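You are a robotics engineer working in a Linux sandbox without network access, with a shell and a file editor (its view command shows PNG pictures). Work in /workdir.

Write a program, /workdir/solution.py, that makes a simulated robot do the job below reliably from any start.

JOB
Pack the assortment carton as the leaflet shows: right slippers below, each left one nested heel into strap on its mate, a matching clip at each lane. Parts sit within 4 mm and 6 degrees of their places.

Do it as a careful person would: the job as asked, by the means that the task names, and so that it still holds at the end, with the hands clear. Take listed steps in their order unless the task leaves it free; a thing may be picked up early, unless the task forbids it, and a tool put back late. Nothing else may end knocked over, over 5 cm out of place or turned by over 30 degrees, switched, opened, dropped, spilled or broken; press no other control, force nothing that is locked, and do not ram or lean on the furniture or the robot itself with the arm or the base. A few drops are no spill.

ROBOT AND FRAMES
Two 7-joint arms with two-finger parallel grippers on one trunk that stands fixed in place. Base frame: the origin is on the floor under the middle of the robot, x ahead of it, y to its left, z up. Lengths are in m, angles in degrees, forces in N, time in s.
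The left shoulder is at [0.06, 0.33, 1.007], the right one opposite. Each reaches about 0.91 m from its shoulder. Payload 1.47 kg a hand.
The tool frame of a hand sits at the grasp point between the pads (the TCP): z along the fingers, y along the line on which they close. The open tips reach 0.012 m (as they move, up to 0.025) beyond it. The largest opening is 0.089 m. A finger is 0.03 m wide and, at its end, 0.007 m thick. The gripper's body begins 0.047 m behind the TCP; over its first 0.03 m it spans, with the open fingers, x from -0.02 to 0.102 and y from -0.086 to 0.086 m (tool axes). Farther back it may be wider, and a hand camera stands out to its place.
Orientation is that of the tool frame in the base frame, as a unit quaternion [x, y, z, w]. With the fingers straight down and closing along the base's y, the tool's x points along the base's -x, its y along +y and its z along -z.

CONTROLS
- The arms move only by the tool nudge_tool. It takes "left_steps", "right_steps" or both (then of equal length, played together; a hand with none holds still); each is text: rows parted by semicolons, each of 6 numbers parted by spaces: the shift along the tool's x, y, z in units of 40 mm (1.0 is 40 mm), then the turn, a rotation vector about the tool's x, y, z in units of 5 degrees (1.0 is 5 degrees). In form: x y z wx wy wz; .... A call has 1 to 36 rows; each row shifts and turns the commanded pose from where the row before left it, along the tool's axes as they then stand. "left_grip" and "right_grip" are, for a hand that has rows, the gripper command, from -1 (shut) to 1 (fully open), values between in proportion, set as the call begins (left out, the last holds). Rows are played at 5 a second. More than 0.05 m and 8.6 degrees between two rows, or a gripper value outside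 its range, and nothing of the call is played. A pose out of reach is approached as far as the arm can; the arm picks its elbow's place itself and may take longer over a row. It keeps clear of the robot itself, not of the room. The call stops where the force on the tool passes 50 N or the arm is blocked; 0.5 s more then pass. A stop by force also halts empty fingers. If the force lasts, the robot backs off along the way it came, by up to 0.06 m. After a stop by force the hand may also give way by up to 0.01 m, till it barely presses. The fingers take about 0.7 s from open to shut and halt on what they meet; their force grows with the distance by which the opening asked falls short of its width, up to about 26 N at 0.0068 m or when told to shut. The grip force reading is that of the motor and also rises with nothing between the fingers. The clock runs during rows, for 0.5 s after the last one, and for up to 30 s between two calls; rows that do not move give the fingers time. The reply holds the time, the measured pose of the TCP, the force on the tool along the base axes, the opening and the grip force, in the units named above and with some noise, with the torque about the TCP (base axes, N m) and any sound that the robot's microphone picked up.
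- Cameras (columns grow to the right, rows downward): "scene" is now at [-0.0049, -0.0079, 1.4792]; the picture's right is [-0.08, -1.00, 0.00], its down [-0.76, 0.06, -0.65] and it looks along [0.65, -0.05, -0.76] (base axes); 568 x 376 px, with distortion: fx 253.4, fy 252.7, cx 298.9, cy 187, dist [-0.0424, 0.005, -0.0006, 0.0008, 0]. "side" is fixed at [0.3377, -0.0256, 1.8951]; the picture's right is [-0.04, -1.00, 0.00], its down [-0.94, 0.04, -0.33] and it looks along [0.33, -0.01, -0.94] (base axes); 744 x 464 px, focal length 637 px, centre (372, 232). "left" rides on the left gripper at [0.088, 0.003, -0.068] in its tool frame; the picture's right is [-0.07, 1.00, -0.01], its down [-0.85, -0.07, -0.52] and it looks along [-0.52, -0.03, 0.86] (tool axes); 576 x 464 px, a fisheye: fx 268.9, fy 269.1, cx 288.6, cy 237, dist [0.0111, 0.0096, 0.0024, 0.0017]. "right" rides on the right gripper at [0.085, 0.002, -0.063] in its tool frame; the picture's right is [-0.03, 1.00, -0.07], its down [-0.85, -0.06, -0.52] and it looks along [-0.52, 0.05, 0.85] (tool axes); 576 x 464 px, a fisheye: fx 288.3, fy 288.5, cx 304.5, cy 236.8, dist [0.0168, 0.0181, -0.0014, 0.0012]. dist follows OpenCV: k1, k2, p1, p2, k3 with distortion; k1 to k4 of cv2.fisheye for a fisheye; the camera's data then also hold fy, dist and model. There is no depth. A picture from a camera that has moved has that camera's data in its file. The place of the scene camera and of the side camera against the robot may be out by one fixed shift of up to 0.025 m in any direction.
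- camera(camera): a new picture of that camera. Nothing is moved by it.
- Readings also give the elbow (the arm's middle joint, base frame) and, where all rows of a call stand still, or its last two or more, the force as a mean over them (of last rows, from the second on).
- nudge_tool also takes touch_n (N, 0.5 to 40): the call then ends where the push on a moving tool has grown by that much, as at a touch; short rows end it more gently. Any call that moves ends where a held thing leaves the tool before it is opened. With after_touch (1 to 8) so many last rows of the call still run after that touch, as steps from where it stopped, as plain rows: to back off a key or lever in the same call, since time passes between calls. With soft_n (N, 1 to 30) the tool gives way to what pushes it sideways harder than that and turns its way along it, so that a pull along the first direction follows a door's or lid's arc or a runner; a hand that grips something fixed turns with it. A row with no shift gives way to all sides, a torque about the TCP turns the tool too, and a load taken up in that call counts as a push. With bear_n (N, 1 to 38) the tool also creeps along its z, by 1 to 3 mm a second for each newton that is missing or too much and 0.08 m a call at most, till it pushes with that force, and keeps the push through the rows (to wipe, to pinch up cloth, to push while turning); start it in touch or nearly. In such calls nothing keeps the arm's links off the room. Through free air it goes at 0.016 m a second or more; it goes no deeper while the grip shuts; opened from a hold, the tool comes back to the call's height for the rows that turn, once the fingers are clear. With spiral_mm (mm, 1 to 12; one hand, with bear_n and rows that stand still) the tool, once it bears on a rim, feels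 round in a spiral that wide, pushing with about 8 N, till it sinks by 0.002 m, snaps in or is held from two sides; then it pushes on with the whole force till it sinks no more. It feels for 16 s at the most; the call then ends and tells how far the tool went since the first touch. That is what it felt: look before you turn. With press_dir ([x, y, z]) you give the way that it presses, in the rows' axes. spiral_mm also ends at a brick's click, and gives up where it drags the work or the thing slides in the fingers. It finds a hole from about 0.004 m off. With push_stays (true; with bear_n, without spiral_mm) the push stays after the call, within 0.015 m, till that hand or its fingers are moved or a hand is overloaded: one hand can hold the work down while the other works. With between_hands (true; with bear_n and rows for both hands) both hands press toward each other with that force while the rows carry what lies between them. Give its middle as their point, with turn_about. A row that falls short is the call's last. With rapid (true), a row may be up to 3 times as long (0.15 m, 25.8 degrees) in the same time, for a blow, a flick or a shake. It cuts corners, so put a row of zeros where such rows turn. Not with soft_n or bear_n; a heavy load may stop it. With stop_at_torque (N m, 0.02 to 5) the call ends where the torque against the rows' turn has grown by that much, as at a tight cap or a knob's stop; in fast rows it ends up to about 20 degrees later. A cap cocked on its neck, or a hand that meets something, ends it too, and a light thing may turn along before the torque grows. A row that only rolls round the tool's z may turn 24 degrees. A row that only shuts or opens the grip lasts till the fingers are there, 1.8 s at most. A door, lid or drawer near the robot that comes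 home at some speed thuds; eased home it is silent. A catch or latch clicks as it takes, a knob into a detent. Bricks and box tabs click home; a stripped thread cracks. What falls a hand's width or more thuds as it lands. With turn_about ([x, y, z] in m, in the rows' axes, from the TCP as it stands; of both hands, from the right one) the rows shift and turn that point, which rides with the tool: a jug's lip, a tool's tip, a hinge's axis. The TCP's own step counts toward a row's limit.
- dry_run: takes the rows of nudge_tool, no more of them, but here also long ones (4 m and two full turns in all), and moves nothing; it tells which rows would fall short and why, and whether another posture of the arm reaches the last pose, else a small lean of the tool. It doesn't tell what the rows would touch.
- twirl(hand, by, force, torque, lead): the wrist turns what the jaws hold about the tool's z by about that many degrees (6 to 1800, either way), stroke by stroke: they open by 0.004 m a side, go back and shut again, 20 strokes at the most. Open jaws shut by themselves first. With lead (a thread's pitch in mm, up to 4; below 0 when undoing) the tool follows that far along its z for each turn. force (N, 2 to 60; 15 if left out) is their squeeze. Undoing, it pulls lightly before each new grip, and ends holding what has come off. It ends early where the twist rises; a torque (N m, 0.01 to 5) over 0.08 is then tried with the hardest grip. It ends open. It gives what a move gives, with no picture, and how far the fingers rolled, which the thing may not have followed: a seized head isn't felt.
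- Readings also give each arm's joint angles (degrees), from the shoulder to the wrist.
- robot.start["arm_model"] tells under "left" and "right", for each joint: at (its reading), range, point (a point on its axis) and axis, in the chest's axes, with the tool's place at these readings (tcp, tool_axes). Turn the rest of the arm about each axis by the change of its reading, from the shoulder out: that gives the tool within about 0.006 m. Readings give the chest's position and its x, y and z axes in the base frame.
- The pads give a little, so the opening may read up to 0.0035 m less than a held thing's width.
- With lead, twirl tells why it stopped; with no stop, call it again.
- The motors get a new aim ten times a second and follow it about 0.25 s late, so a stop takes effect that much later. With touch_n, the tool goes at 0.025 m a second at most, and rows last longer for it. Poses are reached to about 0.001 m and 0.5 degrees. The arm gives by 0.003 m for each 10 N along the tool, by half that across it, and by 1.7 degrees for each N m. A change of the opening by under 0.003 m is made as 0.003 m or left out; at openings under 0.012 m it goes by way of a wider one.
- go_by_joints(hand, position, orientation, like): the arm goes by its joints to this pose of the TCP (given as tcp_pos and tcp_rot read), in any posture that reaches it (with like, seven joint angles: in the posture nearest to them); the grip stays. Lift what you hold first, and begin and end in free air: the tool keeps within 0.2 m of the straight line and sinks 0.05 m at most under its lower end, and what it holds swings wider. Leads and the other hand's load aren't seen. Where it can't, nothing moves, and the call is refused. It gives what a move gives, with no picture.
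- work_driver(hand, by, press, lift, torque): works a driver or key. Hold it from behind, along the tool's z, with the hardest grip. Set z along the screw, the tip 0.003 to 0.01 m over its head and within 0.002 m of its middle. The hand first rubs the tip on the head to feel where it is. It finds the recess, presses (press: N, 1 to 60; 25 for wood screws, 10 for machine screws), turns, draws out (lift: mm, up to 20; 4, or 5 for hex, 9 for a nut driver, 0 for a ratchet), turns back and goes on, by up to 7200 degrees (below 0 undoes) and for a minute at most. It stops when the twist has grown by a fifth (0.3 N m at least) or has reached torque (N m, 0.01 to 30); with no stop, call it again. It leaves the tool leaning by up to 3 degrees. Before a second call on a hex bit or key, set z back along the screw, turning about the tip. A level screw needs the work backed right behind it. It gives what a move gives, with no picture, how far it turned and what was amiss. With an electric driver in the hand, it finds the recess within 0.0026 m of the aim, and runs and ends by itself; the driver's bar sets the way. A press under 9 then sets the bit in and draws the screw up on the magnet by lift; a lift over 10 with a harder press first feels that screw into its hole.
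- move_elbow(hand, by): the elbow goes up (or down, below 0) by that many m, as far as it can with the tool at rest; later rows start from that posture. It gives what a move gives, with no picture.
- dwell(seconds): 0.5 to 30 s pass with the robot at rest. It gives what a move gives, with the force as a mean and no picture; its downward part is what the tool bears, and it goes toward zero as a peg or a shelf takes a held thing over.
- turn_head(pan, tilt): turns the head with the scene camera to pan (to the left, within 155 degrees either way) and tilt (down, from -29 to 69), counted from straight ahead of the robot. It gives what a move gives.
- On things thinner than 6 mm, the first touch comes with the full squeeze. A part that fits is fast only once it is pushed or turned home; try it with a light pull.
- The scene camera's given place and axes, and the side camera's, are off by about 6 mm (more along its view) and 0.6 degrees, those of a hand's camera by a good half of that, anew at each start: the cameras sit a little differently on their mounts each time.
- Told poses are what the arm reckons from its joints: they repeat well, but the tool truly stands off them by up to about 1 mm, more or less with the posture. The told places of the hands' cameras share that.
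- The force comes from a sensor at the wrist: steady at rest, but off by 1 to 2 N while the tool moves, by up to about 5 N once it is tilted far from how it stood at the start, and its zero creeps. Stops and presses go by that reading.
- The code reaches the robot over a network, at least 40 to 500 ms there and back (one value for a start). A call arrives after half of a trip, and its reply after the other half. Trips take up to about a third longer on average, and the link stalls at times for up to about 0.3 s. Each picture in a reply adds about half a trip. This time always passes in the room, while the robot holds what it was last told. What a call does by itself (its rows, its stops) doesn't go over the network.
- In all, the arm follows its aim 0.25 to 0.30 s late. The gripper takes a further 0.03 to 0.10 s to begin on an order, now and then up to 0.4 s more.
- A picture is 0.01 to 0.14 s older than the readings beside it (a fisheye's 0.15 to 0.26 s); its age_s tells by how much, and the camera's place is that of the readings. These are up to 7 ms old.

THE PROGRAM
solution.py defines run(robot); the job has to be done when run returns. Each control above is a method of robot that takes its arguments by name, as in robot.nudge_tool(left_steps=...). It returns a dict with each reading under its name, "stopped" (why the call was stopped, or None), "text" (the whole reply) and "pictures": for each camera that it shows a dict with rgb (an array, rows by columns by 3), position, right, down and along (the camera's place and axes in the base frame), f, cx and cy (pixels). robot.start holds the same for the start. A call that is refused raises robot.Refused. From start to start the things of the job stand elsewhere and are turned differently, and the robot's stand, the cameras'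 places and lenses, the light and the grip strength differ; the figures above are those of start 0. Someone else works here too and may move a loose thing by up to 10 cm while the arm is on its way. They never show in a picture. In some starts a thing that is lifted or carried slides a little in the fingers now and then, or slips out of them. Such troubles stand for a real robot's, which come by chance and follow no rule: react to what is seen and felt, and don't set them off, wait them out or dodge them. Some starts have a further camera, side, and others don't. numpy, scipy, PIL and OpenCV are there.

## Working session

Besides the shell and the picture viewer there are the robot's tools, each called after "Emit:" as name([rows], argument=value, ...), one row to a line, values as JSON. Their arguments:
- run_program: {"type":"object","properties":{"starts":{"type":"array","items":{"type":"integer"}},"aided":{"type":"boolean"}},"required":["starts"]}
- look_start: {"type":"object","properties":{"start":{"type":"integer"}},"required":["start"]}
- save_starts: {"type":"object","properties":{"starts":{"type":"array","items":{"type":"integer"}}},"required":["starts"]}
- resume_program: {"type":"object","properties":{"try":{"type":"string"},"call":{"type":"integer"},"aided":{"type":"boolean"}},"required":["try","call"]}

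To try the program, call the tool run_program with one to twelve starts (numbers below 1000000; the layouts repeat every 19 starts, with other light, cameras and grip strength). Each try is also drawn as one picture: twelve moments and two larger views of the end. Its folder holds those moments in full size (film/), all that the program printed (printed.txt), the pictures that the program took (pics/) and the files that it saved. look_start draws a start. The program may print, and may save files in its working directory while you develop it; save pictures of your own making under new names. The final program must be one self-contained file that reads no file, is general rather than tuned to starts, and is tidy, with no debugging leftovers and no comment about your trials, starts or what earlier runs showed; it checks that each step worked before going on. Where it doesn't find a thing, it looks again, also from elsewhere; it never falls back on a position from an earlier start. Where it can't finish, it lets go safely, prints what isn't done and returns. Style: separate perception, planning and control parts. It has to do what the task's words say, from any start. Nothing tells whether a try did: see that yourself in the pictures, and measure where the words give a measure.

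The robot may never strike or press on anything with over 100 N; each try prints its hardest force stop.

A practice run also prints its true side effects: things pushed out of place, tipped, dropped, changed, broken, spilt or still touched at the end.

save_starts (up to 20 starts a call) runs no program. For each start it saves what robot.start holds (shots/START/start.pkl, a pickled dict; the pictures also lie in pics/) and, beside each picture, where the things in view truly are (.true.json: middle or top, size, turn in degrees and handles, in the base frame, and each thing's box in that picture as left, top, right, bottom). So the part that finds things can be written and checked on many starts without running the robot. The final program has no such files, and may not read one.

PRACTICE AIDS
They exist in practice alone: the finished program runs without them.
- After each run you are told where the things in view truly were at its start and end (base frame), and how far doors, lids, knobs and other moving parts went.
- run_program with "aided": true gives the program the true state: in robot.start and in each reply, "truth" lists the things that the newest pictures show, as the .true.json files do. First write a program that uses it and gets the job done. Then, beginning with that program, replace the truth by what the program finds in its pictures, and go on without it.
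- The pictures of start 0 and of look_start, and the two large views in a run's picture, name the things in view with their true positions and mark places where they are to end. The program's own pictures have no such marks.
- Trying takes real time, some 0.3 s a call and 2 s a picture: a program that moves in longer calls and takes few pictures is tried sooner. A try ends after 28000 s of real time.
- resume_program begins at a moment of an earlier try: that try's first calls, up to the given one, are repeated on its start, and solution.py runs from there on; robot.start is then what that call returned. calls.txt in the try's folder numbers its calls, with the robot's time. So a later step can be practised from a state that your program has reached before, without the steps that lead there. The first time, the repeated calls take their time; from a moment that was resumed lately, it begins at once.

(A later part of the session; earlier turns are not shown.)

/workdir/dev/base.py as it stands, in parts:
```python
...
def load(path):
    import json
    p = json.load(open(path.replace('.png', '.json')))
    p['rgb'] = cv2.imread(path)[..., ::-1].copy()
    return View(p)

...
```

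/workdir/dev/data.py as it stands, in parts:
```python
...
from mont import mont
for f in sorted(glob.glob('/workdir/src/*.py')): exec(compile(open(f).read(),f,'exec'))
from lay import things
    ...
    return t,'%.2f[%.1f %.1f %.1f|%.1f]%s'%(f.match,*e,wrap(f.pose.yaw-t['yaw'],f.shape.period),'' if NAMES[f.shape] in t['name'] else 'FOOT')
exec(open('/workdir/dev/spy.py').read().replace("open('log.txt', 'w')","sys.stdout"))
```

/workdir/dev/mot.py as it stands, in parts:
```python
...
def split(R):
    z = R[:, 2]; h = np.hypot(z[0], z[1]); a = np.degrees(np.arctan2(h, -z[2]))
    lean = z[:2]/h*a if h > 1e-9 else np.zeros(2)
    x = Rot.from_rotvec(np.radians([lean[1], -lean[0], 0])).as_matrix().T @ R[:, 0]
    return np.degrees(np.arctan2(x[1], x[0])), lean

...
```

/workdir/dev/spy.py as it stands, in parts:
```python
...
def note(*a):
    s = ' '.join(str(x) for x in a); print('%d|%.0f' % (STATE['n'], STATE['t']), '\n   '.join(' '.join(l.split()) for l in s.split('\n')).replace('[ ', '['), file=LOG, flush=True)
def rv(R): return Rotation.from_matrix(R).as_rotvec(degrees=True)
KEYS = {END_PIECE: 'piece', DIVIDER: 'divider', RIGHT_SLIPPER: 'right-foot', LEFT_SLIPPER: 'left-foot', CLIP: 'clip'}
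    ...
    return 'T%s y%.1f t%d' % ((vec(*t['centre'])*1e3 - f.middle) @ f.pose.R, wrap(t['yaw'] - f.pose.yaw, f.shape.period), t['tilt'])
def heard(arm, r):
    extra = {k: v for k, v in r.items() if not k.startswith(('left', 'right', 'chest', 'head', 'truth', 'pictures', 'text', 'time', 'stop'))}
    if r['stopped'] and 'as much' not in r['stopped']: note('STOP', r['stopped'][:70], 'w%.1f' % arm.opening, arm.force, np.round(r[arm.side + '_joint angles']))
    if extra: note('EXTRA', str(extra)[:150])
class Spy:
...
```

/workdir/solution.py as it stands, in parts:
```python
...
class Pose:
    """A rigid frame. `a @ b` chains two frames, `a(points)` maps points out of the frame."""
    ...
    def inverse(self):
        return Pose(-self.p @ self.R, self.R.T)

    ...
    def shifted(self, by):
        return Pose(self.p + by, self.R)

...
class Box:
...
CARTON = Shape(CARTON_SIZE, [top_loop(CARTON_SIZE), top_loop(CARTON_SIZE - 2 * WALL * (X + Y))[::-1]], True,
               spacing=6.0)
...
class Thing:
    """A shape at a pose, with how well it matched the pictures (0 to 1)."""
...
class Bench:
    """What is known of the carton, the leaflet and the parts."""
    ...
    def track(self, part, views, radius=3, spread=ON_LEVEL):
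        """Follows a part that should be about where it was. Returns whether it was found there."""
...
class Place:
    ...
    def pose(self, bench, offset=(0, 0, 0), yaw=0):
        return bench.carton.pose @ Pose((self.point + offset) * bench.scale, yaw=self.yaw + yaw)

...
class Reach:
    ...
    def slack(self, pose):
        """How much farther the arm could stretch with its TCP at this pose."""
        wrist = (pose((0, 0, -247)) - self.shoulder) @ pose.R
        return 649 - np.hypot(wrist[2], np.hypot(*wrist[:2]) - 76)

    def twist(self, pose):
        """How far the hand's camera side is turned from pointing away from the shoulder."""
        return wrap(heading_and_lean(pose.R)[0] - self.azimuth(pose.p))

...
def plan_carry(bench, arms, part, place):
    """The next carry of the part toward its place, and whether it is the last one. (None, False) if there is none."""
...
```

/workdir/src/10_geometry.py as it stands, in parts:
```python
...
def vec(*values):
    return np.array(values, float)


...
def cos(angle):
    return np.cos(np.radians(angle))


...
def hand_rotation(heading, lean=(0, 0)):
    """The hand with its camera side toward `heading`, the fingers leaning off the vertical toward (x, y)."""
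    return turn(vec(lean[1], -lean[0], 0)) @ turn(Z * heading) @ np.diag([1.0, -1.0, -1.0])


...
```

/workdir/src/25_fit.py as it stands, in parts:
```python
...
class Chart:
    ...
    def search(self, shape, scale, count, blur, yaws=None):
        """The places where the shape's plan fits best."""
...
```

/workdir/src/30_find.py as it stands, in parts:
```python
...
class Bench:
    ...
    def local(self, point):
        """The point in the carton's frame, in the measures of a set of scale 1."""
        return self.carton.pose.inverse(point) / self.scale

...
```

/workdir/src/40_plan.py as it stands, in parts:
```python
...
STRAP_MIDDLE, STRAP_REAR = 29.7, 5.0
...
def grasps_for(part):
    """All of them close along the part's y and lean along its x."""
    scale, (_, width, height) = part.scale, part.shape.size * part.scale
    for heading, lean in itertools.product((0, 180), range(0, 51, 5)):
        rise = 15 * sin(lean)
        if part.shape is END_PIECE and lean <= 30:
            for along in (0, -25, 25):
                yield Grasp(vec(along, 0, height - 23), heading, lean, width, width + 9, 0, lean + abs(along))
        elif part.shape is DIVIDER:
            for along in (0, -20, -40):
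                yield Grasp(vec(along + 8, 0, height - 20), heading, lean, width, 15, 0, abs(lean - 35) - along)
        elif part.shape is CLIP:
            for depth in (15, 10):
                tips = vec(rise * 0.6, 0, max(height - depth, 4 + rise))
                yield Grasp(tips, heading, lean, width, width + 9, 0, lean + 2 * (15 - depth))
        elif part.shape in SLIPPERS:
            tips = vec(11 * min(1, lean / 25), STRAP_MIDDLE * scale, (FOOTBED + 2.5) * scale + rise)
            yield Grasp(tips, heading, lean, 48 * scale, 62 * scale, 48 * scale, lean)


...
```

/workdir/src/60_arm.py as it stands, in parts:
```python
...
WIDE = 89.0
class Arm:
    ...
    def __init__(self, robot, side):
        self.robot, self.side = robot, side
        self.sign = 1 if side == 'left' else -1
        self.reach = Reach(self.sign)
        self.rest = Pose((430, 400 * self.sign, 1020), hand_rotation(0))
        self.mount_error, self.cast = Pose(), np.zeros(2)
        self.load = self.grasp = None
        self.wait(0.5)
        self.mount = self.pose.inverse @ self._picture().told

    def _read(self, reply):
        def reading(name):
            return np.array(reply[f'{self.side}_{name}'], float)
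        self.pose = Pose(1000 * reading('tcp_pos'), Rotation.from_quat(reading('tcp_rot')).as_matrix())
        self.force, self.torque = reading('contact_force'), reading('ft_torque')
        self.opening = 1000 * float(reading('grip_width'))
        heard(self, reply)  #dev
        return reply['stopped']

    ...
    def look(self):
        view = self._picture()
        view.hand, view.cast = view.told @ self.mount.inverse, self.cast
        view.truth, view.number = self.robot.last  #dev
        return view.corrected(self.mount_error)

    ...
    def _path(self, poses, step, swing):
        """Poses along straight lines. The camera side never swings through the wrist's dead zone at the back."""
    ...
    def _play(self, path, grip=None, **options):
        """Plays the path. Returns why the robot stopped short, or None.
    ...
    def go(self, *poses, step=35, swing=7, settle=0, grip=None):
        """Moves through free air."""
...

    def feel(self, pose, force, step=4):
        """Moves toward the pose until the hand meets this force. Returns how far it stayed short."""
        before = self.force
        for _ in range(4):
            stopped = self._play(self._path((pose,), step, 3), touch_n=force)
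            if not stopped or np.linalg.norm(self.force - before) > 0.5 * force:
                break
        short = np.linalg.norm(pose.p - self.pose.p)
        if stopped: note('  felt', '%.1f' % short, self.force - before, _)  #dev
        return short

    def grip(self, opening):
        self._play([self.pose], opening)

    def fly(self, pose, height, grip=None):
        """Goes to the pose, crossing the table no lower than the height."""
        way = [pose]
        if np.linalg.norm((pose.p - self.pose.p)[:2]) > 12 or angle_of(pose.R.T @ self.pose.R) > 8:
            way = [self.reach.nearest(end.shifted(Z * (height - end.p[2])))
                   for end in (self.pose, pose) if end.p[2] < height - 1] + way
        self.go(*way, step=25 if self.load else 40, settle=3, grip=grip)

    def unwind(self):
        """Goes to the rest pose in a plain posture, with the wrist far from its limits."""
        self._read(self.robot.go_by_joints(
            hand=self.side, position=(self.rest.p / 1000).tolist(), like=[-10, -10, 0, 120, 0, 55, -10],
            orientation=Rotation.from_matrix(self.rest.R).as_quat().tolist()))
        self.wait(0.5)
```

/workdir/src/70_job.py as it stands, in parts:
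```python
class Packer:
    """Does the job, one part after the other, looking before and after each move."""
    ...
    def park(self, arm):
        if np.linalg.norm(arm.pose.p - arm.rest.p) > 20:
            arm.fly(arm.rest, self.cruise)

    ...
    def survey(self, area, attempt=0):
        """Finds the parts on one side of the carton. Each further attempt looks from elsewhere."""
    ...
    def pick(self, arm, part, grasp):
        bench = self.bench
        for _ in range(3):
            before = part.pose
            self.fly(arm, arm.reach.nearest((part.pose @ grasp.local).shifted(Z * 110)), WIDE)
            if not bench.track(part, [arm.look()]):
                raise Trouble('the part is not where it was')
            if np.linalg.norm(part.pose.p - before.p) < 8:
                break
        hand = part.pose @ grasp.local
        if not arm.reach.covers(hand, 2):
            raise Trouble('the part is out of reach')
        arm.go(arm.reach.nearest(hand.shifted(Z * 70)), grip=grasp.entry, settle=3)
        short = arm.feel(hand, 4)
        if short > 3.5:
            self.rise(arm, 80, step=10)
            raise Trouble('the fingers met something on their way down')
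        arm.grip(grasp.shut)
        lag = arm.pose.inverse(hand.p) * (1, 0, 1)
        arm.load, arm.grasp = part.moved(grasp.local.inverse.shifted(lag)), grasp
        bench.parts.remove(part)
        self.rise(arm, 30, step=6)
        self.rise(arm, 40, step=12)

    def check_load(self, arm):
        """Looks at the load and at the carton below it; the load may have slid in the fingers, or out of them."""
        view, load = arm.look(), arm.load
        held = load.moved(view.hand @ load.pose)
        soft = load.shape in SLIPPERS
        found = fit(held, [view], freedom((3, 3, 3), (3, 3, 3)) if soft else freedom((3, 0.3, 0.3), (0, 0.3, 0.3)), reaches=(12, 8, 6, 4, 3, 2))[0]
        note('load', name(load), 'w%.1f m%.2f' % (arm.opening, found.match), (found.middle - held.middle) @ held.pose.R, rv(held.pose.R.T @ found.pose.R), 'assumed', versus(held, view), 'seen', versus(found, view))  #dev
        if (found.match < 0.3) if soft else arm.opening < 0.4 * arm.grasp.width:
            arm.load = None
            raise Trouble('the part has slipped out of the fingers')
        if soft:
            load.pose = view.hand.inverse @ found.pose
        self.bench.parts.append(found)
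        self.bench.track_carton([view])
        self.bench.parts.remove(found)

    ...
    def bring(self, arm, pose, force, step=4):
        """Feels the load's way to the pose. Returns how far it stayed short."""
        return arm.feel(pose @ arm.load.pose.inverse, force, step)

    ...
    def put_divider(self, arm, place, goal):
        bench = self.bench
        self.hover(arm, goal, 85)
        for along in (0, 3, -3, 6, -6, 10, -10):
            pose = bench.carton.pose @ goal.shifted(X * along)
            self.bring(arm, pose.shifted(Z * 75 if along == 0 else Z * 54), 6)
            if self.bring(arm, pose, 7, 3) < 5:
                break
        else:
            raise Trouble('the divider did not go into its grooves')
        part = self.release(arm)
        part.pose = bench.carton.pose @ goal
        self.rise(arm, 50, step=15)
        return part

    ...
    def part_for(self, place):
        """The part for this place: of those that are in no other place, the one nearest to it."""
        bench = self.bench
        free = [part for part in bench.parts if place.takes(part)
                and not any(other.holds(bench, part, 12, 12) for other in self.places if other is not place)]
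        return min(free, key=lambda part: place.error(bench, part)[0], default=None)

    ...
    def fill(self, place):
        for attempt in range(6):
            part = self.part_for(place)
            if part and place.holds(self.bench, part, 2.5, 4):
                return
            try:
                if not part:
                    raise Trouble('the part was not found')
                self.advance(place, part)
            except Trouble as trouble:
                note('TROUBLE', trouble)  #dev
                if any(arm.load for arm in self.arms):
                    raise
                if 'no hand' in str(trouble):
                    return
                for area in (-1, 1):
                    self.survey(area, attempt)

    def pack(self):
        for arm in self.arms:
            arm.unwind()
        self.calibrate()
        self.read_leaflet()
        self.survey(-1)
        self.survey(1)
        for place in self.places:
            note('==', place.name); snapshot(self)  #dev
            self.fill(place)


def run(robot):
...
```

```bash
cd /workdir && ./lg 17 | sed -n '/lane 2/,$p' | grep -v '^ [a-z]*-[a-z]* 0\.' | head -60; ls runs/013_start17 runs/013_start17/film; sed -n '172,182p' runs/013_start17/calls.txt | cut -c1-400
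```

```text
327|724 == right slipper of lane 2
327|724 TROUBLE no hand can take the part
327|724 == right slipper of lane 3
327|724 carry left staged lean 0 cost 0 [-59. 30. 60.] 0
329|740 track right-blue 0.75 [-0.1 0.2 0. ] T[0.3 -1.3 0.6] y0.0 t0
336|755 load right-blue w47.6 m0.77 [-0.8 -0.2 -2.7] [1. 4. 0.1] assumed T[0.1 -1.8 0.5] y1.2 t0 seen T[0.6 -1.6 3.2] y1.1 t0
336|755 carton 0.76 [-0.6 0.3 0. ] -0.06
344|766 carton 0.84 [0.4 -0.5 0. ] -0.05
344|766 track right-blue 0.84 [1. 2. 0.] T[0.1 -1.5 0.4] y0.1 t0
344|766 at [-91.8 69.4 57. ] 90.4
344|766 carry right last lean 0 cost 0 [-20. -36. 4.] -90
348|775 track right-blue 0.72 [0. -0.6 -0. ] T[0. -0.9 0.4] y-0.0 t0
352|784 STOP stopped in row 5 (right hand): the held thing left the tool; the comma w47.2 [0.1 -0.1 0.5] [-133. -51. 145. 67. 28. 71. 20.]
356|791 load right-blue w47.2 m0.34 [-0.5 -0.8 0.2] [2.2 1.2 0.2] assumed T[-66.1 -42.6 -27.2] y91.7 t0 seen T[-65.2 -42.6 -27.1] y91.4 t0
356|791 carton 0.61 [0.9 -0.3 -0. ] 0.13
364|808 carton 0.42 [-2.3 0.4 -0. ] 0.45
364|808 track right-blue 0.14 [-0.1 -6.2 -0. ] T[-71. -33.9 56.8] y84.7 t0
364|808 TROUBLE the part is not where it was put
372|819 survey -1
381|841 survey 1
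387|865 felt 31.1 [0. -0.6 0.1] 3
391|871 felt 6.3 [0.5 -0.6 0.4] 3
398|882 carton 0.50 [-3.9 1.5 -0. ] -0.06
398|882 track right-blue 0.18 [-4.2 2.9 -0. ] T[9.1 -110. 40.8] y153.7 t57
398|882 TROUBLE the part is not where it was put
406|892 survey -1
415|918 survey 1
415|918 == right slipper of lane 4
415|918 carry right staged lean 40 cost 40 [-59. -42. 60.] 0
418|937 track right-white 0.82 [1.5 -0.2 -0. ] T[-0.2 -0.4 0.6] y0.9 t0
422|946 STOP stopped in row 1 (right hand): the held thing left the tool; the comma w48.0 [-0.2 -0.4 -0.7] [-165. -91. 113. 38. 64. 36. 12.]
426|955 load right-white w49.6 m0.69 [-0.6 0.4 4.7] [-6.4 2.7 -0.9] assumed T[0.7 0.2 7.1] y-1.4 t11 seen T[1.2 -0.5 2.4] y-0.4 t11
426|955 carton 0.60 [-1.1 -2.8 -0. ] -0.20
428|958 felt 5.3 [-1.6 -1.3 -2. ] 1
432|962 felt 28.7 [0.1 0.4 -0.2] 3
432|962 TROUBLE the part met something on its way down
433|962 VERDICT FAIL 136.82 real 729s
 piece [0.6 0.7 0.8] d1.3 a0.5
 piece [1.7 1.7 0.8] d2.5 a0.5
 divider [0.6 1.1 0.4] d1.3 a0.5
 divider [0.2 1.1 0.4] d1.1 a2.1
 divider [1.7 1.3 0.4] d2.2 a0.5
 right-pink [-58.9 -544.1 -3.2] d547.3 a101.5 BAD
 right-green [144.7 345.9 -3.2] d374.9 a111.5 BAD
 right-blue [-103.5 3.7 38.8] d110.6 a169.0 BAD
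 right-white [-89.3 68. 87.8] d142.6 a89.8 BAD
 left-pink [117.5 283.7 -20. ] d307.7 a76.5 BAD
 left-green [-97.3 -452.5 -20. ] d463.3 a75.5 BAD
 left-blue [98.1 -408.8 -20. ] d420.9 a99.5 BAD
 left-white [7.5 470.9 -20. ] d471.4 a68.5 BAD
 clip-pink [43.2 -415.6 -51.7] d421.0 a87.5 BAD
 clip-green [146.6 -339.6 -51.7] d373.5 a76.5 BAD
 clip-blue [98.9 -249. -51.7] d272.9 a88.5 BAD
 clip-white own d298.5 a59.2 BAD
runs/013_start17:
calls.txt
film
film.png
log.txt
pics
printed.txt
solution.py
state.pkl

runs/013_start17/film:
00_0s.png
01_26s.png
02_75s.png
03_108s.png
04_174s.png
05_225s.png
06_311s.png
07_385s.png
08_554s.png
09_693s.png
10_933s.png
11_963s.png
172 365.5 s camera
173 370.3 s nudge_tool
174 370.6 s camera
175 372.5 s nudge_tool
176 375.8 s nudge_tool
177 377.0 s nudge_tool
178 378.3 s nudge_tool
179 379.4 s nudge_tool
180 381.7 s nudge_tool
181 384.8 s nudge_tool
182 385.0 s camera
```

View /workdir/runs/013_start17/film.png

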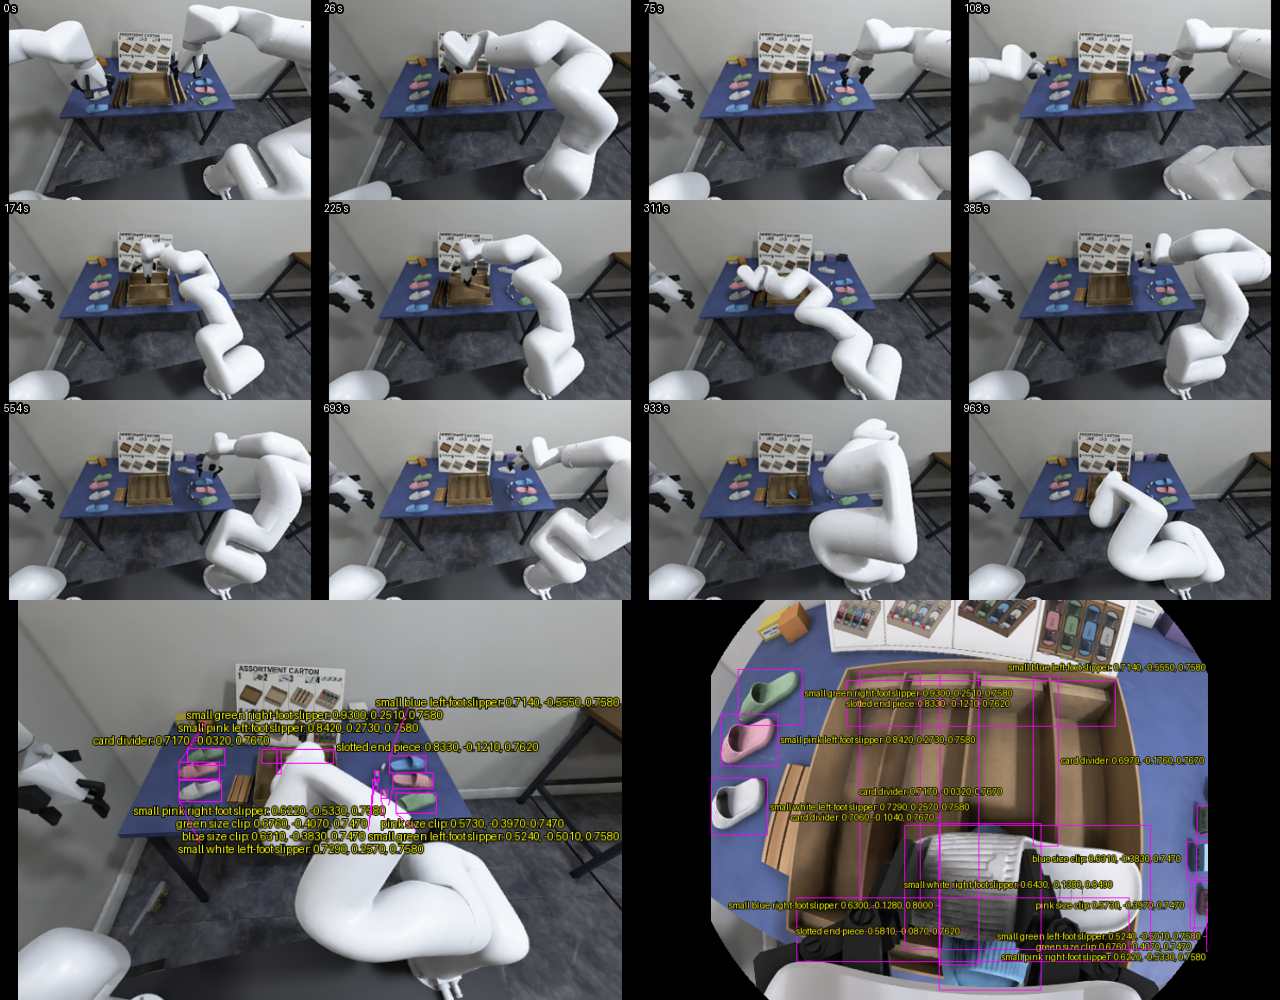

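```bash
cd /workdir && cat > resume <<'EOF'
#!/bin/bash
# ./resume runs/013_start17 172 [extra.py]  -> solution.py that goes on from that snapshot (extra may redefine test(P))
cd /workdir
python - "$1" "$2" > /tmp/res.py <<'PY'
import pickle, sys, base64
S = pickle.load(open(sys.argv[1] + '/state.pkl', 'rb'))['snaps']; n = int(sys.argv[2])
k = max(k for k in S if k <= n)
print('import base64\nSNAP = pickle.loads(base64.b64decode(%r)); STATE["n"] = %d' % (base64.b64encode(pickle.dumps(S[k])), n))
PY
./build dev "/tmp/res.py dev/thaw.py $3"
EOF
chmod +x resume
cat > dev/thaw.py <<'EOF'
def thaw_thing(f):
    t = Thing({v: k for k, v in KEYS.items()}.get(f[0], CARTON), Pose(f[1], f[2]), f[3], f[4]); t.lane = f[5]; return t
def test(P):
    P.pack_all()
def run(robot):
    robot = Spy(robot); P = Packer(robot)
    b = P.bench = Bench(thaw_thing(SNAP['carton'])); b.parts = [thaw_thing(f) for f in SNAP['parts']]; b.lane_tints = SNAP['tints']
    p, R, lo, hi = SNAP['leaflet']; b.leaflet = Box(Pose(p, R), lo, hi)
    for a in P.arms:
        mp, mR, ep, eR, a.cast = SNAP['arms'][a.side]; a.mount, a.mount_error = Pose(mp, mR), Pose(ep, eR)
    try: test(P)
    except Trouble as t: note('STOPPED', t)
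    verdict(P)
EOF
python - <<'EOF'
import re
p='/workdir/src/70_job.py'; s=open(p).read()
s=s.replace("""        self.survey(1)
        for place in self.places:
""","""        self.survey(1)
        self.pack_all()

    def pack_all(self):
        for place in self.places:
""")
open(p,'w').write(s)
p='/workdir/src/60_arm.py'; s=open(p).read()
s=s.replace("if stopped: note('  felt', '%.1f' % short, self.force - before, _)  #dev","if stopped or short > 1.5: note('  felt', pose.inverse(self.pose.p), rv(pose.R.T @ self.pose.R), 'F', self.force - before, _, 'w%.1f' % self.opening)  #dev")
open(p,'w').write(s)
p='/workdir/dev/spy.py'; s=open(p).read()
s=s.replace("def heard(arm, r):\n","def heard(arm, r):\n    arm.joints = np.round(r[arm.side + '_joint angles']); arm.text = r['text']\n")
open(p,'w').write(s)
EOF
cat > /tmp/t.py <<'EOF'
def test(P):
    b=P.bench; place=P.places[5]; part=P.part_for(place)
    carry,last=plan_carry(b,P.arms,part,place); arm=carry.arm; grasp=carry.grasp
    def st(tag,pose): note(tag, pose.inverse(arm.pose.p), rv(pose.R.T@arm.pose.R), 'w%.1f'%arm.opening, arm.joints, 'twist %.0f slack %.0f'%(arm.reach.twist(pose),arm.reach.slack(pose)))
    g=(part.pose@grasp.local).shifted(Z*110); P.fly(arm,g,WIDE); st('above',g)
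    b.track(part,[arm.look()]); hand=part.pose@grasp.local
    g=hand.shifted(Z*70); arm.go(g,grip=grasp.entry,settle=3); st('70',g); arm.look()
    g=hand.shifted(Z*35); arm.feel(g,4); st('35',g); arm.look()
    arm._play(arm._path((hand,),4,3),touch_n=4); st('0',hand); note(arm.text[:600]); arm.look()
verdict=lambda P:None
EOF
./resume runs/013_start17 172 /tmp/t.py
```

```text
1470 solution.py
```

Emit:
resume_program(try="runs/013_start17", call=172, aided=true)

```text
start 17: the program ran to its end; ended at 379 s after 12 calls; force stops 0; side effects: lane pink right is still touched; picture: runs/014_start17/film.png
truly, at the start (base frame, m): slotted end piece middle [0.683, -0.298, 0.758], turned -5.0 degrees; slotted end piece middle [0.682, -0.341, 0.758], turned -2.0 degrees; card divider middle [0.711, 0.133, 0.768], turned 167.0 degrees; card divider middle [0.705, 0.108, 0.768], turned 167.0 degrees; card divider middle [0.699, 0.082, 0.768], turned 167.0 degrees; small pink right-foot slipper middle [0.625, -0.524, 0.758], turned 162.0 degrees; small pink left-foot slipper middle [0.842, 0.273, 0.758], turned 6.0 degrees; pink size clip middle [0.573, -0.397, 0.747], turned 175.0 degrees; small green right-foot slipper middle [0.93, 0.251, 0.758], turned 14.0 degrees; small green left-foot slipper middle [0.524, -0.501, 0.758], turned 7.0 degrees; green size clip middle [0.676, -0.407, 0.747], turned 159.0 degrees; small blue right-foot slipper middle [0.608, 0.266, 0.758], turned -5.0 degrees; small blue left-foot slipper middle [0.714, -0.555, 0.758], turned -178.0 degrees; blue size clip middle [0.631, -0.383, 0.747], turned 171.0 degrees; small white right-foot slipper middle [0.886, -0.467, 0.758], turned -27.0 degrees; small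 white left-foot slipper middle [0.729, 0.257, 0.758], turned 14.0 degrees
truly, at the end (base frame, m): slotted end piece middle [0.836, -0.122, 0.762], turned -97.0 degrees; slotted end piece middle [0.582, -0.09, 0.762], turned 82.0 degrees; card divider middle [0.72, -0.034, 0.767], turned 173.0 degrees; card divider middle [0.71, -0.106, 0.767], turned 173.0 degrees; card divider middle [0.699, -0.178, 0.767], turned 173.0 degrees; small pink right-foot slipper middle [0.625, -0.525, 0.758], turned 162.0 degrees; small pink left-foot slipper middle [0.842, 0.273, 0.758], turned 6.0 degrees; pink size clip middle [0.573, -0.397, 0.747], turned 175.0 degrees; small green right-foot slipper middle [0.93, 0.251, 0.758], turned 14.0 degrees; small green left-foot slipper middle [0.524, -0.501, 0.758], turned 7.0 degrees; green size clip middle [0.676, -0.407, 0.747], turned 159.0 degrees; small blue right-foot slipper middle [0.608, 0.266, 0.758], turned -5.0 degrees; small blue left-foot slipper middle [0.714, -0.555, 0.758], turned -178.0 degrees; blue size clip middle [0.631, -0.383, 0.747], turned 171.0 degrees; small white right-foot slipper middle [0.886, -0.467, 0.758], turned -27.0 degrees; small white left-foot slipper middle [0.729, 0.257, 0.758], turned 14.0 degrees
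```

```bash
cd /workdir && ls -d runs/* | tail -2; ./lg '17*' 700; ls $(ls -d runs/* | tail -1)/pics
```

```text
runs/013_start19
runs/014_start17
177|373 above [0.6 -0.4 -0.6] [0.1 0.3 -0.2] w88.8 [-9. 29. -8. 92. 5. 59. -1.] twist -2 slack 113
178|373 track right-pink 0.75 [0.3 0.5 -0. ] T[-0.4 -1.2 0.6] y0.1 t0
179|375 70 [0.5 -0.3 0.5] [-0.1 0. 0. ] w61.6 [-10. 32. -8. 94. 5. 54. -1.] twist -2 slack 121
181|377 35 [-1. -0.2 -0.6] [-0.1 -0.1 0. ] w61.6 [-10. 35. -8. 96. 6. 50. -2.] twist -2 slack 126
183|379 0 [-0.8 -0.1 -26.9] [-0.1 -0.1 0.1] w61.6 [-10. 36. -8. 96. 6. 49. -2.] twist -2 slack 128
183|379 time_s: 379.0
 left_tcp_pos: [0.4306, 0.4006, 1.0198]
 left_tcp_rot: [1.0, -0.002, 0.001, 0.002]
 left_contact_force: [0.1, -0.5, 0.0]
 left_ft_torque: [0.07, 0.04, 0.01]
 left_grip_width: 0.0888
 left_grasp_force: 0.0
 left_joint angles: [-35.0, -21.1, 20.8, 127.7, 7.9, 72.2, -18.1]
 left_elbow: [0.0218, 0.2809, 1.2982]
 right_tcp_pos: [0.6326, -0.4968, 0.8008]
 right_tcp_rot: [0.987, -0.158, -0.001, 0.001]
 right_contact_force: [0.1, -0.2, 1.4]
 right_ft_torque: [0.03, 0.06, -0.03]
 right_grip_width: 0.0616
 right_grasp_force: 0.4
 right_joint angles: [-9.7, 35.6, -7.7, 95.9, 5.8, 49.0, -1.7]
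 right_elbow:
206_right.json
206_right.png
208_right.json
208_right.png
210_left.json
210_left.png
212_right.json
212_right.png
214_right.json
214_right.png
216_right.json
216_right.png
218_right.json
218_right.png
```

```bash
cd /workdir && cat > ed.py <<'EOF'
import glob
def sub(old, new, count=1):
    hits = [p for p in sorted(glob.glob('/workdir/src/*.py')) + ['/workdir/dev/spy.py', '/workdir/dev/thaw.py'] if old in open(p).read()]
    assert len(hits) == 1, (hits, old[:80])
    s = open(hits[0]).read(); assert count == 0 or s.count(old) == count, (s.count(old), old[:80])
    open(hits[0], 'w').write(s.replace(old, new))
def between(start, end, new):
    """replaces from `start` up to (not including) `end`"""
    hits = [p for p in sorted(glob.glob('/workdir/src/*.py')) + ['/workdir/dev/spy.py'] if start in open(p).read()]
    assert len(hits) == 1, (hits, start[:80])
    s = open(hits[0]).read(); assert s.count(start) == 1, start; a = s.index(start); b = s.index(end, a + len(start)) if end else len(s)
    open(hits[0], 'w').write(s[:a] + new + s[b:])
EOF
python - <<'EOF'
from ed import *
sub("tips = vec(11 * min(1, lean / 25), STRAP_MIDDLE * scale,", "tips = vec(11 * min(1, lean / 25), STRAP_MIDDLE * scale * cos(heading),")
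between("    def feel(self", "    def grip(self", '''    def feel(self, pose, force, step=4):
        """Moves toward the pose until the hand meets this force twice at one spot. Returns how far it stayed short."""
        short = np.inf
        for _ in range(4):
            stopped = self._play(self._path((pose,), step, 3), touch_n=force)
            before, short = short, np.linalg.norm(pose.p - self.pose.p)
            if not stopped or before - short < 1.5:
                break
        if stopped or _ or short > 1.8: note('  felt', pose.inverse(self.pose.p), rv(pose.R.T @ self.pose.R), _, bool(stopped))  #dev
        return short

''')
sub("        self.opening = 1000 * float(reading('grip_width'))\n", "        self.opening, self.joints = 1000 * float(reading('grip_width')), reading('joint angles')\n")
sub("arm.joints = np.round(r[arm.side + '_joint angles']); ", "")
sub("if self.bring(arm, pose, 7, 3) < 5:", "if self.bring(arm, pose, 7, 3) < 16:")
sub("""        bench = self.bench
        offset = bench.local(part.pose.p) - place.point
""", """        bench = self.bench
        for arm in self.arms:
            if abs(arm.joints[2]) > 50:
                note('unwind', arm.side, arm.joints.round())  #dev
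                self.park(arm)
                arm.unwind()
        offset = bench.local(part.pose.p) - place.point
""")
sub("self.rest = Pose((430, 400 * self.sign, 1020), hand_rotation(0))", "self.rest = Pose((560, 520 * self.sign, 990), hand_rotation(20 * self.sign))")
sub("like=[-10, -10, 0, 120, 0, 55, -10]", "like=[20 * self.sign, 15, 0, 100, 0, 65, 0]")
sub("""        arm.grip(grasp.shut)
""", """        arm.grip(grasp.shut)
        note('grip', 'w%.1f' % arm.opening, arm.joints.round(), 'twist %.0f slack %.0f' % (arm.reach.twist(hand), arm.reach.slack(hand)))  #dev
""")
sub("if (found.match < 0.3) if soft", "if (found.match < 0.45) if soft")
sub("for attempt in range(6):", "for attempt in range(4):")
EOF
cat > sm <<'EOF'
#!/usr/bin/env python
"""short summary of the latest batch (or of batch N)"""
import glob, sys, re
ds = sorted(glob.glob('/workdir/runs/*')); n = sys.argv[1] if len(sys.argv) > 1 else ds[-1].split('/')[-1][:3]
for d in sorted((d for d in ds if d.split('/')[-1].startswith(n.zfill(3))), key=lambda d: int(d.split('start')[1])):
    print('##', d.split('/')[-1]); step = ''; last = ''
    try: L = open(d + '/log.txt').read().split('\n')
    except Exception: continue
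    bad = []
    for l in L:
        l = ' '.join(l.split())
        if '==' in l: step = l.split('== ')[1].replace(' of lane ', '').replace(' slipper', '')
        m = re.search(r'assumed T\[([^\]]*)\] y(\S+) t(\d+)', l)
        slid = m and (max(abs(float(v)) for v in m[1].split()) > 3 or int(m[3]) > 5 or abs(float(m[2])) > 4)
        if 'BAD' in l: bad.append(l[:-4])
        elif slid: print(' ', l.split('|')[0], ' '.join(l.split()[1:5]), l[l.index('assumed') + 8:][:90])
        elif any(k in l for k in ('TROUBLE', 'STOP', 'VERDICT', 'EXTRA', 'Error', 'NOTE')):
            t = re.sub(r'stopped in row \d+ \(\w+ hand\): ', '', l.split(' ', 1)[1]).replace('the held thing left the tool; the comm', 'left tool ')[:90]
            if t != last: print(' ', l.split('|')[0], step, t)
            last = t
    if bad: print('   BAD', '; '.join(bad[:4]), '(%d)' % len(bad))
EOF
chmod +x sm; ./build dev
```

```text
1451 solution.py
```

Emit:
run_program(starts=[19,1,3,4], aided=true)

```text
start 19: the program ran to its end; ended at 709 s after 357 calls; force stops 0; side effects: lane pink left is still touched; picture: runs/015_start19/film.png
truly, at the start (base frame, m): slotted end piece middle [0.682, -0.245, 0.759], turned -1.0 degrees; slotted end piece middle [0.679, -0.291, 0.759], turned 3.0 degrees; card divider middle [0.717, 0.208, 0.77], turned 170.0 degrees; card divider middle [0.712, 0.182, 0.77], turned 170.0 degrees; card divider middle [0.707, 0.156, 0.77], turned 170.0 degrees; small pink right-foot slipper middle [0.841, 0.352, 0.759], turned 7.0 degrees; small pink left-foot slipper middle [0.743, 0.322, 0.759], turned 169.0 degrees; pink size clip middle [0.712, -0.343, 0.749], turned 15.0 degrees; small green right-foot slipper middle [0.831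, -0.468, 0.759], turned 14.0 degrees; small green left-foot slipper middle [0.665, 0.34, 0.759], turned -1.0 degrees; green size clip middle [0.519, -0.34, 0.749], turned -4.0 degrees; small blue right-foot slipper middle [0.723, -0.505, 0.759], turned 178.0 degrees; small blue left-foot slipper middle [0.567, 0.353, 0.759], turned -17.0 degrees; blue size clip middle [0.767, -0.336, 0.749], turned 2.0 degrees; small white right-foot slipper middle [0.633, -0.444, 0.759], turned -12.0 degrees; small white left-foot slipper middle [0.538, -0.449, 0.759], turned -23.0 degrees
truly, at the end (base frame, m): slotted end piece middle [0.818, -0.051, 0.763], turned -91.0 degrees; slotted end piece middle [0.56, -0.046, 0.763], turned 88.0 degrees; card divider middle [0.691, 0.024, 0.769], turned 179.0 degrees; card divider middle [0.689, -0.049, 0.769], turned 179.0 degrees; card divider middle [0.687, -0.122, 0.769], turned 179.0 degrees; small pink right-foot slipper middle [0.676, 0.06, 0.762], turned -91.0 degrees; small pink left-foot slipper middle [0.648, 0.059, 0.796], turned 87.0 degrees; pink size clip middle [0.712, -0.343, 0.749], turned 15.0 degrees; small green right-foot slipper middle [0.724, -0.014, 0.763], turned -91.0 degrees; small green left-foot slipper middle [0.665, 0.34, 0.759], turned -1.0 degrees; green size clip middle [0.519, -0.34, 0.749], turned -4.0 degrees; small blue right-foot slipper middle [0.721, -0.087, 0.763], turned -91.0 degrees; small blue left-foot slipper middle [0.567, 0.353, 0.759], turned -17.0 degrees; blue size clip middle [0.767, -0.336, 0.749], turned 2.0 degrees; small white right-foot slipper middle [0.719, -0.161, 0.763], turned -91.0 degrees; small white left-foot slipper middle [0.538, -0.449, 0.759], turned -23.0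 degrees
Stopped: the slipper met something on its way in.

start 1: the program ran to its end; ended at 1094 s after 488 calls; force stops 0; side effects: lane blue left is still touched; picture: runs/015_start1/film.png
truly, at the start (base frame, m): slotted end piece middle [0.679, -0.256, 0.758], turned -7.0 degrees; slotted end piece middle [0.637, -0.324, 0.758], turned -14.0 degrees; card divider middle [0.747, 0.161, 0.769], turned 173.0 degrees; card divider middle [0.744, 0.135, 0.769], turned 173.0 degrees; card divider middle [0.741, 0.109, 0.769], turned 173.0 degrees; small pink right-foot slipper middle [0.795, -0.506, 0.758], turned 138.0 degrees; small pink left-foot slipper middle [0.773, 0.315, 0.758], turned 174.0 degrees; pink size clip middle [0.616, -0.371, 0.748], turned 175.0 degrees; small green right-foot slipper middle [0.873, 0.26, 0.758], turned -45.0 degrees; small green left-foot slipper middle [0.682, -0.48, 0.758], turned 8.0 degrees; green size clip middle [0.679, -0.375, 0.748], turned 143.0 degrees; small blue right-foot slipper middle [0.693, 0.35, 0.758], turned 6.0 degrees; small blue left-foot slipper middle [0.603, -0.472, 0.758], turned -178.0 degrees; blue size clip middle [0.871, -0.282, 0.748], turned 20.0 degrees; small white right-foot slipper middle [0.592, 0.278, 0.758], turned 175.0 degrees; small white left-foot slipper middle [0.521, -0.452, 0.758], turned 6.0 degrees
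truly, at the end (base frame, m): slotted end piece middle [0.81, -0.079, 0.762], turned -95.0 degrees; slotted end piece middle [0.556, -0.058, 0.762], turned 85.0 degrees; card divider middle [0.689, 0.003, 0.768], turned 175.0 degrees; card divider middle [0.683, -0.069, 0.768], turned 175.0 degrees; card divider middle [0.678, -0.141, 0.768], turned 175.0 degrees; small pink right-foot slipper middle [0.736, -0.261, 0.799], turned 162.0 degrees; small pink left-foot slipper middle [0.66, 0.041, 0.762], turned 84.0 degrees; pink size clip middle [0.616, -0.371, 0.748], turned 175.0 degrees; small green right-foot slipper middle [0.873, 0.26, 0.758], turned -45.0 degrees; small green left-foot slipper middle [0.654, -0.026, 0.762], turned 84.0 degrees; green size clip middle [0.679, -0.375, 0.748], turned 143.0 degrees; small blue right-foot slipper middle [0.665, -0.107, 0.761], turned -94.0 degrees; small blue left-foot slipper middle [0.636, -0.1, 0.794], turned 80.0 degrees; blue size clip middle [0.871, -0.282, 0.748], turned 20.0 degrees; small white right-foot slipper middle [0.706, -0.18, 0.762], turned -93.0 degrees; small white left-foot slipper middle [0.521, -0.452, 0.758], turned 6.0 degrees
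Stopped: the slipper met something on its way in.

start 3: the program ran to its end; ended at 515 s after 248 calls; force stops 0; side effects: lane pink right is still touched; picture: runs/015_start3/film.png
truly, at the start (base frame, m): slotted end piece middle [0.708, -0.299, 0.771], turned -7.0 degrees; slotted end piece middle [0.639, -0.34, 0.771], turned -2.0 degrees; card divider middle [0.745, 0.164, 0.781], turned -173.0 degrees; card divider middle [0.748, 0.138, 0.781], turned -173.0 degrees; card divider middle [0.751, 0.112, 0.781], turned -173.0 degrees; small pink right-foot slipper middle [0.61, -0.502, 0.771], turned 166.0 degrees; small pink left-foot slipper middle [0.778, 0.31, 0.771], turned 4.0 degrees; pink size clip middle [0.777, -0.41, 0.761], turned -177.0 degrees; small green right-foot slipper middle [0.809, -0.526, 0.771], turned -14.0 degrees; small green left-foot slipper middle [0.692, -0.497, 0.771], turned 167.0 degrees; green size clip middle [0.609, -0.394, 0.761], turned 152.0 degrees; small blue right-foot slipper middle [0.92, 0.28, 0.771], turned -177.0 degrees; small blue left-foot slipper middle [0.703, 0.289, 0.771], turned 4.0 degrees; blue size clip middle [0.691, -0.373, 0.761], turned -178.0 degrees; small white right-foot slipper middle [0.606, 0.262, 0.771], turned 154.0 degrees; small white left-foot slipper middle [0.511, -0.519, 0.771], turned -19.0 degrees
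truly, at the end (base frame, m): slotted end piece middle [0.81, -0.106, 0.775], turned -96.0 degrees; slotted end piece middle [0.556, -0.079, 0.775], turned 84.0 degrees; card divider middle [0.691, -0.02, 0.78], turned 174.0 degrees; card divider middle [0.682, -0.092, 0.78], turned 174.0 degrees; card divider middle [0.676, -0.164, 0.78], turned 174.0 degrees; small pink right-foot slipper middle [0.663, 0.02, 0.85], turned -96.0 degrees; small pink left-foot slipper middle [0.778, 0.31, 0.771], turned 4.0 degrees; pink size clip middle [0.777, -0.41, 0.761], turned -177.0 degrees; small green right-foot slipper middle [0.809, -0.526, 0.771], turned -14.0 degrees; small green left-foot slipper middle [0.692, -0.497, 0.771], turned 167.0 degrees; green size clip middle [0.609, -0.394, 0.761], turned 152.0 degrees; small blue right-foot slipper middle [0.92, 0.28, 0.771], turned -177.0 degrees; small blue left-foot slipper middle [0.703, 0.289, 0.771], turned 4.0 degrees; blue size clip middle [0.691, -0.373, 0.761], turned -178.0 degrees; small white right-foot slipper middle [0.606, 0.262, 0.771], turned 154.0 degrees; small white left-foot slipper middle [0.511, -0.519, 0.771], turned -19.0 degrees
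Stopped: the part met something on its way down.

start 4: the program ran to its end; ended at 781 s after 306 calls; force stops 0; side effects: lane blue right is still touched; picture: runs/015_start4/film.png
truly, at the start (base frame, m): slotted end piece middle [0.666, -0.21, 0.768], turned 0.0 degrees; slotted end piece middle [0.658, -0.27, 0.768], turned 0.0 degrees; card divider middle [0.711, 0.243, 0.778], turned -166.0 degrees; card divider middle [0.718, 0.218, 0.778], turned -166.0 degrees; card divider middle [0.724, 0.192, 0.778], turned -166.0 degrees; small pink right-foot slipper middle [0.75, 0.373, 0.768], turned 166.0 degrees; small pink left-foot slipper middle [0.557, 0.359, 0.768], turned 12.0 degrees; pink size clip middle [0.553, -0.309, 0.757], turned 2.0 degrees; small green right-foot slipper middle [0.894, -0.395, 0.768], turned 25.0 degrees; small green left-foot slipper middle [0.766, -0.438, 0.768], turned -21.0 degrees; green size clip middle [0.648, -0.324, 0.757], turned 6.0 degrees; small blue right-foot slipper middle [0.929, 0.38, 0.768], turned 170.0 degrees; small blue left-foot slipper middle [0.556, -0.463, 0.768], turned 6.0 degrees; blue size clip middle [0.79, -0.336, 0.757], turned 29.0 degrees; small white right-foot slipper middle [0.655, -0.441, 0.768], turned 6.0 degrees; small white left-foot slipper middle [0.643, 0.372, 0.768], turned -14.0 degrees
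truly, at the end (base frame, m): slotted end piece middle [0.819, -0.025, 0.772], turned -90.0 degrees; slotted end piece middle [0.564, -0.026, 0.772], turned 90.0 degrees; card divider middle [0.69, 0.047, 0.777], turned -180.0 degrees; card divider middle [0.691, -0.025, 0.777], turned -180.0 degrees; card divider middle [0.692, -0.098, 0.777], turned -180.0 degrees; small pink right-foot slipper middle [0.725, 0.082, 0.772], turned -89.0 degrees; small pink left-foot slipper middle [0.557, 0.359, 0.768], turned 12.0 degrees; pink size clip middle [0.553, -0.309, 0.757], turned 2.0 degrees; small green right-foot slipper middle [0.627, -0.064, 0.826], turned 2.0 degrees; small green left-foot slipper middle [0.766, -0.438, 0.768], turned -21.0 degrees; green size clip middle [0.648, -0.324, 0.757], turned 6.0 degrees; small blue right-foot slipper middle [0.638, -0.06, 0.866], turned -175.0 degrees; small blue left-foot slipper middle [0.556, -0.463, 0.768], turned 6.0 degrees; blue size clip middle [0.79, -0.336, 0.757], turned 29.0 degrees; small white right-foot slipper middle [0.655, -0.441, 0.768], turned 6.0 degrees; small white left-foot slipper middle [0.643, 0.372, 0.768], turned -14.0 degrees
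Stopped: the part met something on its way down.
```

```bash
cd /workdir && ./sm
```

```text
## 015_start1
  185 load right-pink w47.6 m0.22 T[558.7 254.5 -86.1] y-125.7 t0 seen T[562.7 229.9 -114.1] y-127.6 t0
  185 right1 TROUBLE the part has slipped out of the fingers
  210 right1 STOP left tool a w46.7 [0.8 -0.9 -0.6] [-13. 72. -1. 41. -19. 42. 39.]
  215 load right-pink w46.7 m0.24 T[-286.5 505.9 -87. ] y-37.0 t0 seen T[-302.8 492.5 -75.7] y-34.7 t0
  215 right1 TROUBLE the part has slipped out of the fingers
  232 right1 TROUBLE the part was not found
  259 right1 STOP left tool  w46.7 [0.6 -1.2 0.3] [-5. 24. 18. 108. -53. 27. 71.]
  261 load right-pink w46.7 m0.23 T[-126.4 214.1 -39.9] y-7.8 t52 seen T[-135.3 207.8 -38.7] y-5.5 t52
  261 right1 TROUBLE the part has slipped out of the fingers
  278 right2 TROUBLE no hand can take the part
  374 right4 STOP left tool a w47.1 [0. -0.3 -0.1] [-18. 52. 47. 80. -39. 64. -50.]
  401 left1 STOP left tool an w47.1 [0.3 0.4 -0.5] [6. 65. -6. 46. 6. 70. -5.]
  415 left1 TROUBLE the part is not where it was put
  477 left3 STOP left tool a w47.6 [-0.3 -0.1 -0.2] [-50. 38. 38. 102. -30. 50. -0.]
  487 left3 TROUBLE the slipper met something on its way in
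  488 left3 VERDICT FAIL 107.16 real 766s
   BAD right-pink [38.4 -294.8 36.8] d299.6 a110.6; right-green [130.3 308.2 -4.2] d334.6 a49.9; right-blue [-45.5 -3.1 -1.2] d45.7 a1.3; left-pink [-0.6 -0.4 -16.9] d16.9 a1.1 (11)
## 015_start3
  186 right1 STOP left tool a w47.9 [0.7 -0.3 -0.3] [-20. 31. -1. 107. 2. 37. -8.]
  220 right1 STOP left tool a w47.6 [0.3 -0.3 -0.7] [18. 63. 4. 44. 27. 60. -71.]
  223 load right-pink w47.6 m0.58 T[-0.8 0.4 -8.5] y-1.1 t7 seen T[1. 0.5 -6.1] y0.2 t7
  247 right1 TROUBLE the part met something on its way down
  248 right1 VERDICT FAIL 123.36 real 354s
   BAD right-pink [-63.5 1.1 75.1] d98.3 a4.0; right-green [139.6 -454. -3.9] d475.0 a82.1; right-blue [164.4 431.4 -3.9] d461.7 a80.9; right-white [-145.9 452.5 -3.9] d475.4 a109.9 (12)
## 015_start4
  210 right2 STOP left tool a w48.1 [-0.1 -0.7 -0.3] [-12. 71. 16. 47. 9. 33. -41.]
  231 right2 STOP left tool an w45.1 [0.1 -0.3 0.2] [34. 49. -2. 61. 2. 70. 33.]
  235 load right-green w48.1 m0.33 T[78.4 -33.9 -29.3] y91.5 t0 seen T[78.7 -38. -25.7] y90.7 t0
  235 right2 TROUBLE the part has slipped out of the fingers
  254 right2 TROUBLE the part was not found
  298 right3 STOP left tool a w47.3 [0.3 -2. -1.3] [78. 45. -47. 99. -13. 15. 64.]
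  301 load right-blue w47.3 m0.75 T[-2.7 -1.1 0.1] y3.8 t9 seen T[-1.1 -1.2 -3. ] y0.3 t9
  305 right3 TROUBLE the part met something on its way down
  306 right3 VERDICT FAIL 127.02 real 529s
   BAD right-green [-95.6 -73.1 53.9] d131.9 a91.5; right-blue [-84.6 3.2 93.9] d126.4 a88.3; right-white [-70.7 -305.6 -4.1] d313.7 a95.5; left-pink [-99.4 278.1 -20.9] d296.1 a78.5 (11)
## 015_start19
  209 right1 STOP left tool an w48.0 [0.3 -0.1 -0.2] [2. 74. 36. 40. -12. 64. -75.]
  289 right3 STOP left tool a w48.8 [-0.3 0. -0.6] [-17. 58. 0. 59. -0. 62. -15.]
  350 left1 STOP left tool a w48.0 [-0.8 -0.3 1.4] [20. 43. 5. 78. 2. 66. -69.]
  356 left1 TROUBLE the slipper met something on its way in
  357 left1 VERDICT FAIL 111.75 real 471s
   BAD right-pink [-46.7 -1.4 -0.4] d46.8 a1.1; left-pink [-11.3 -3.1 16.6] d20.3 a18.1; left-green [-0.9 351.5 -20.4] d352.0 a89.7; left-blue [-99.1 435.4 -20.4] d447.0 a105.7 (9)
```

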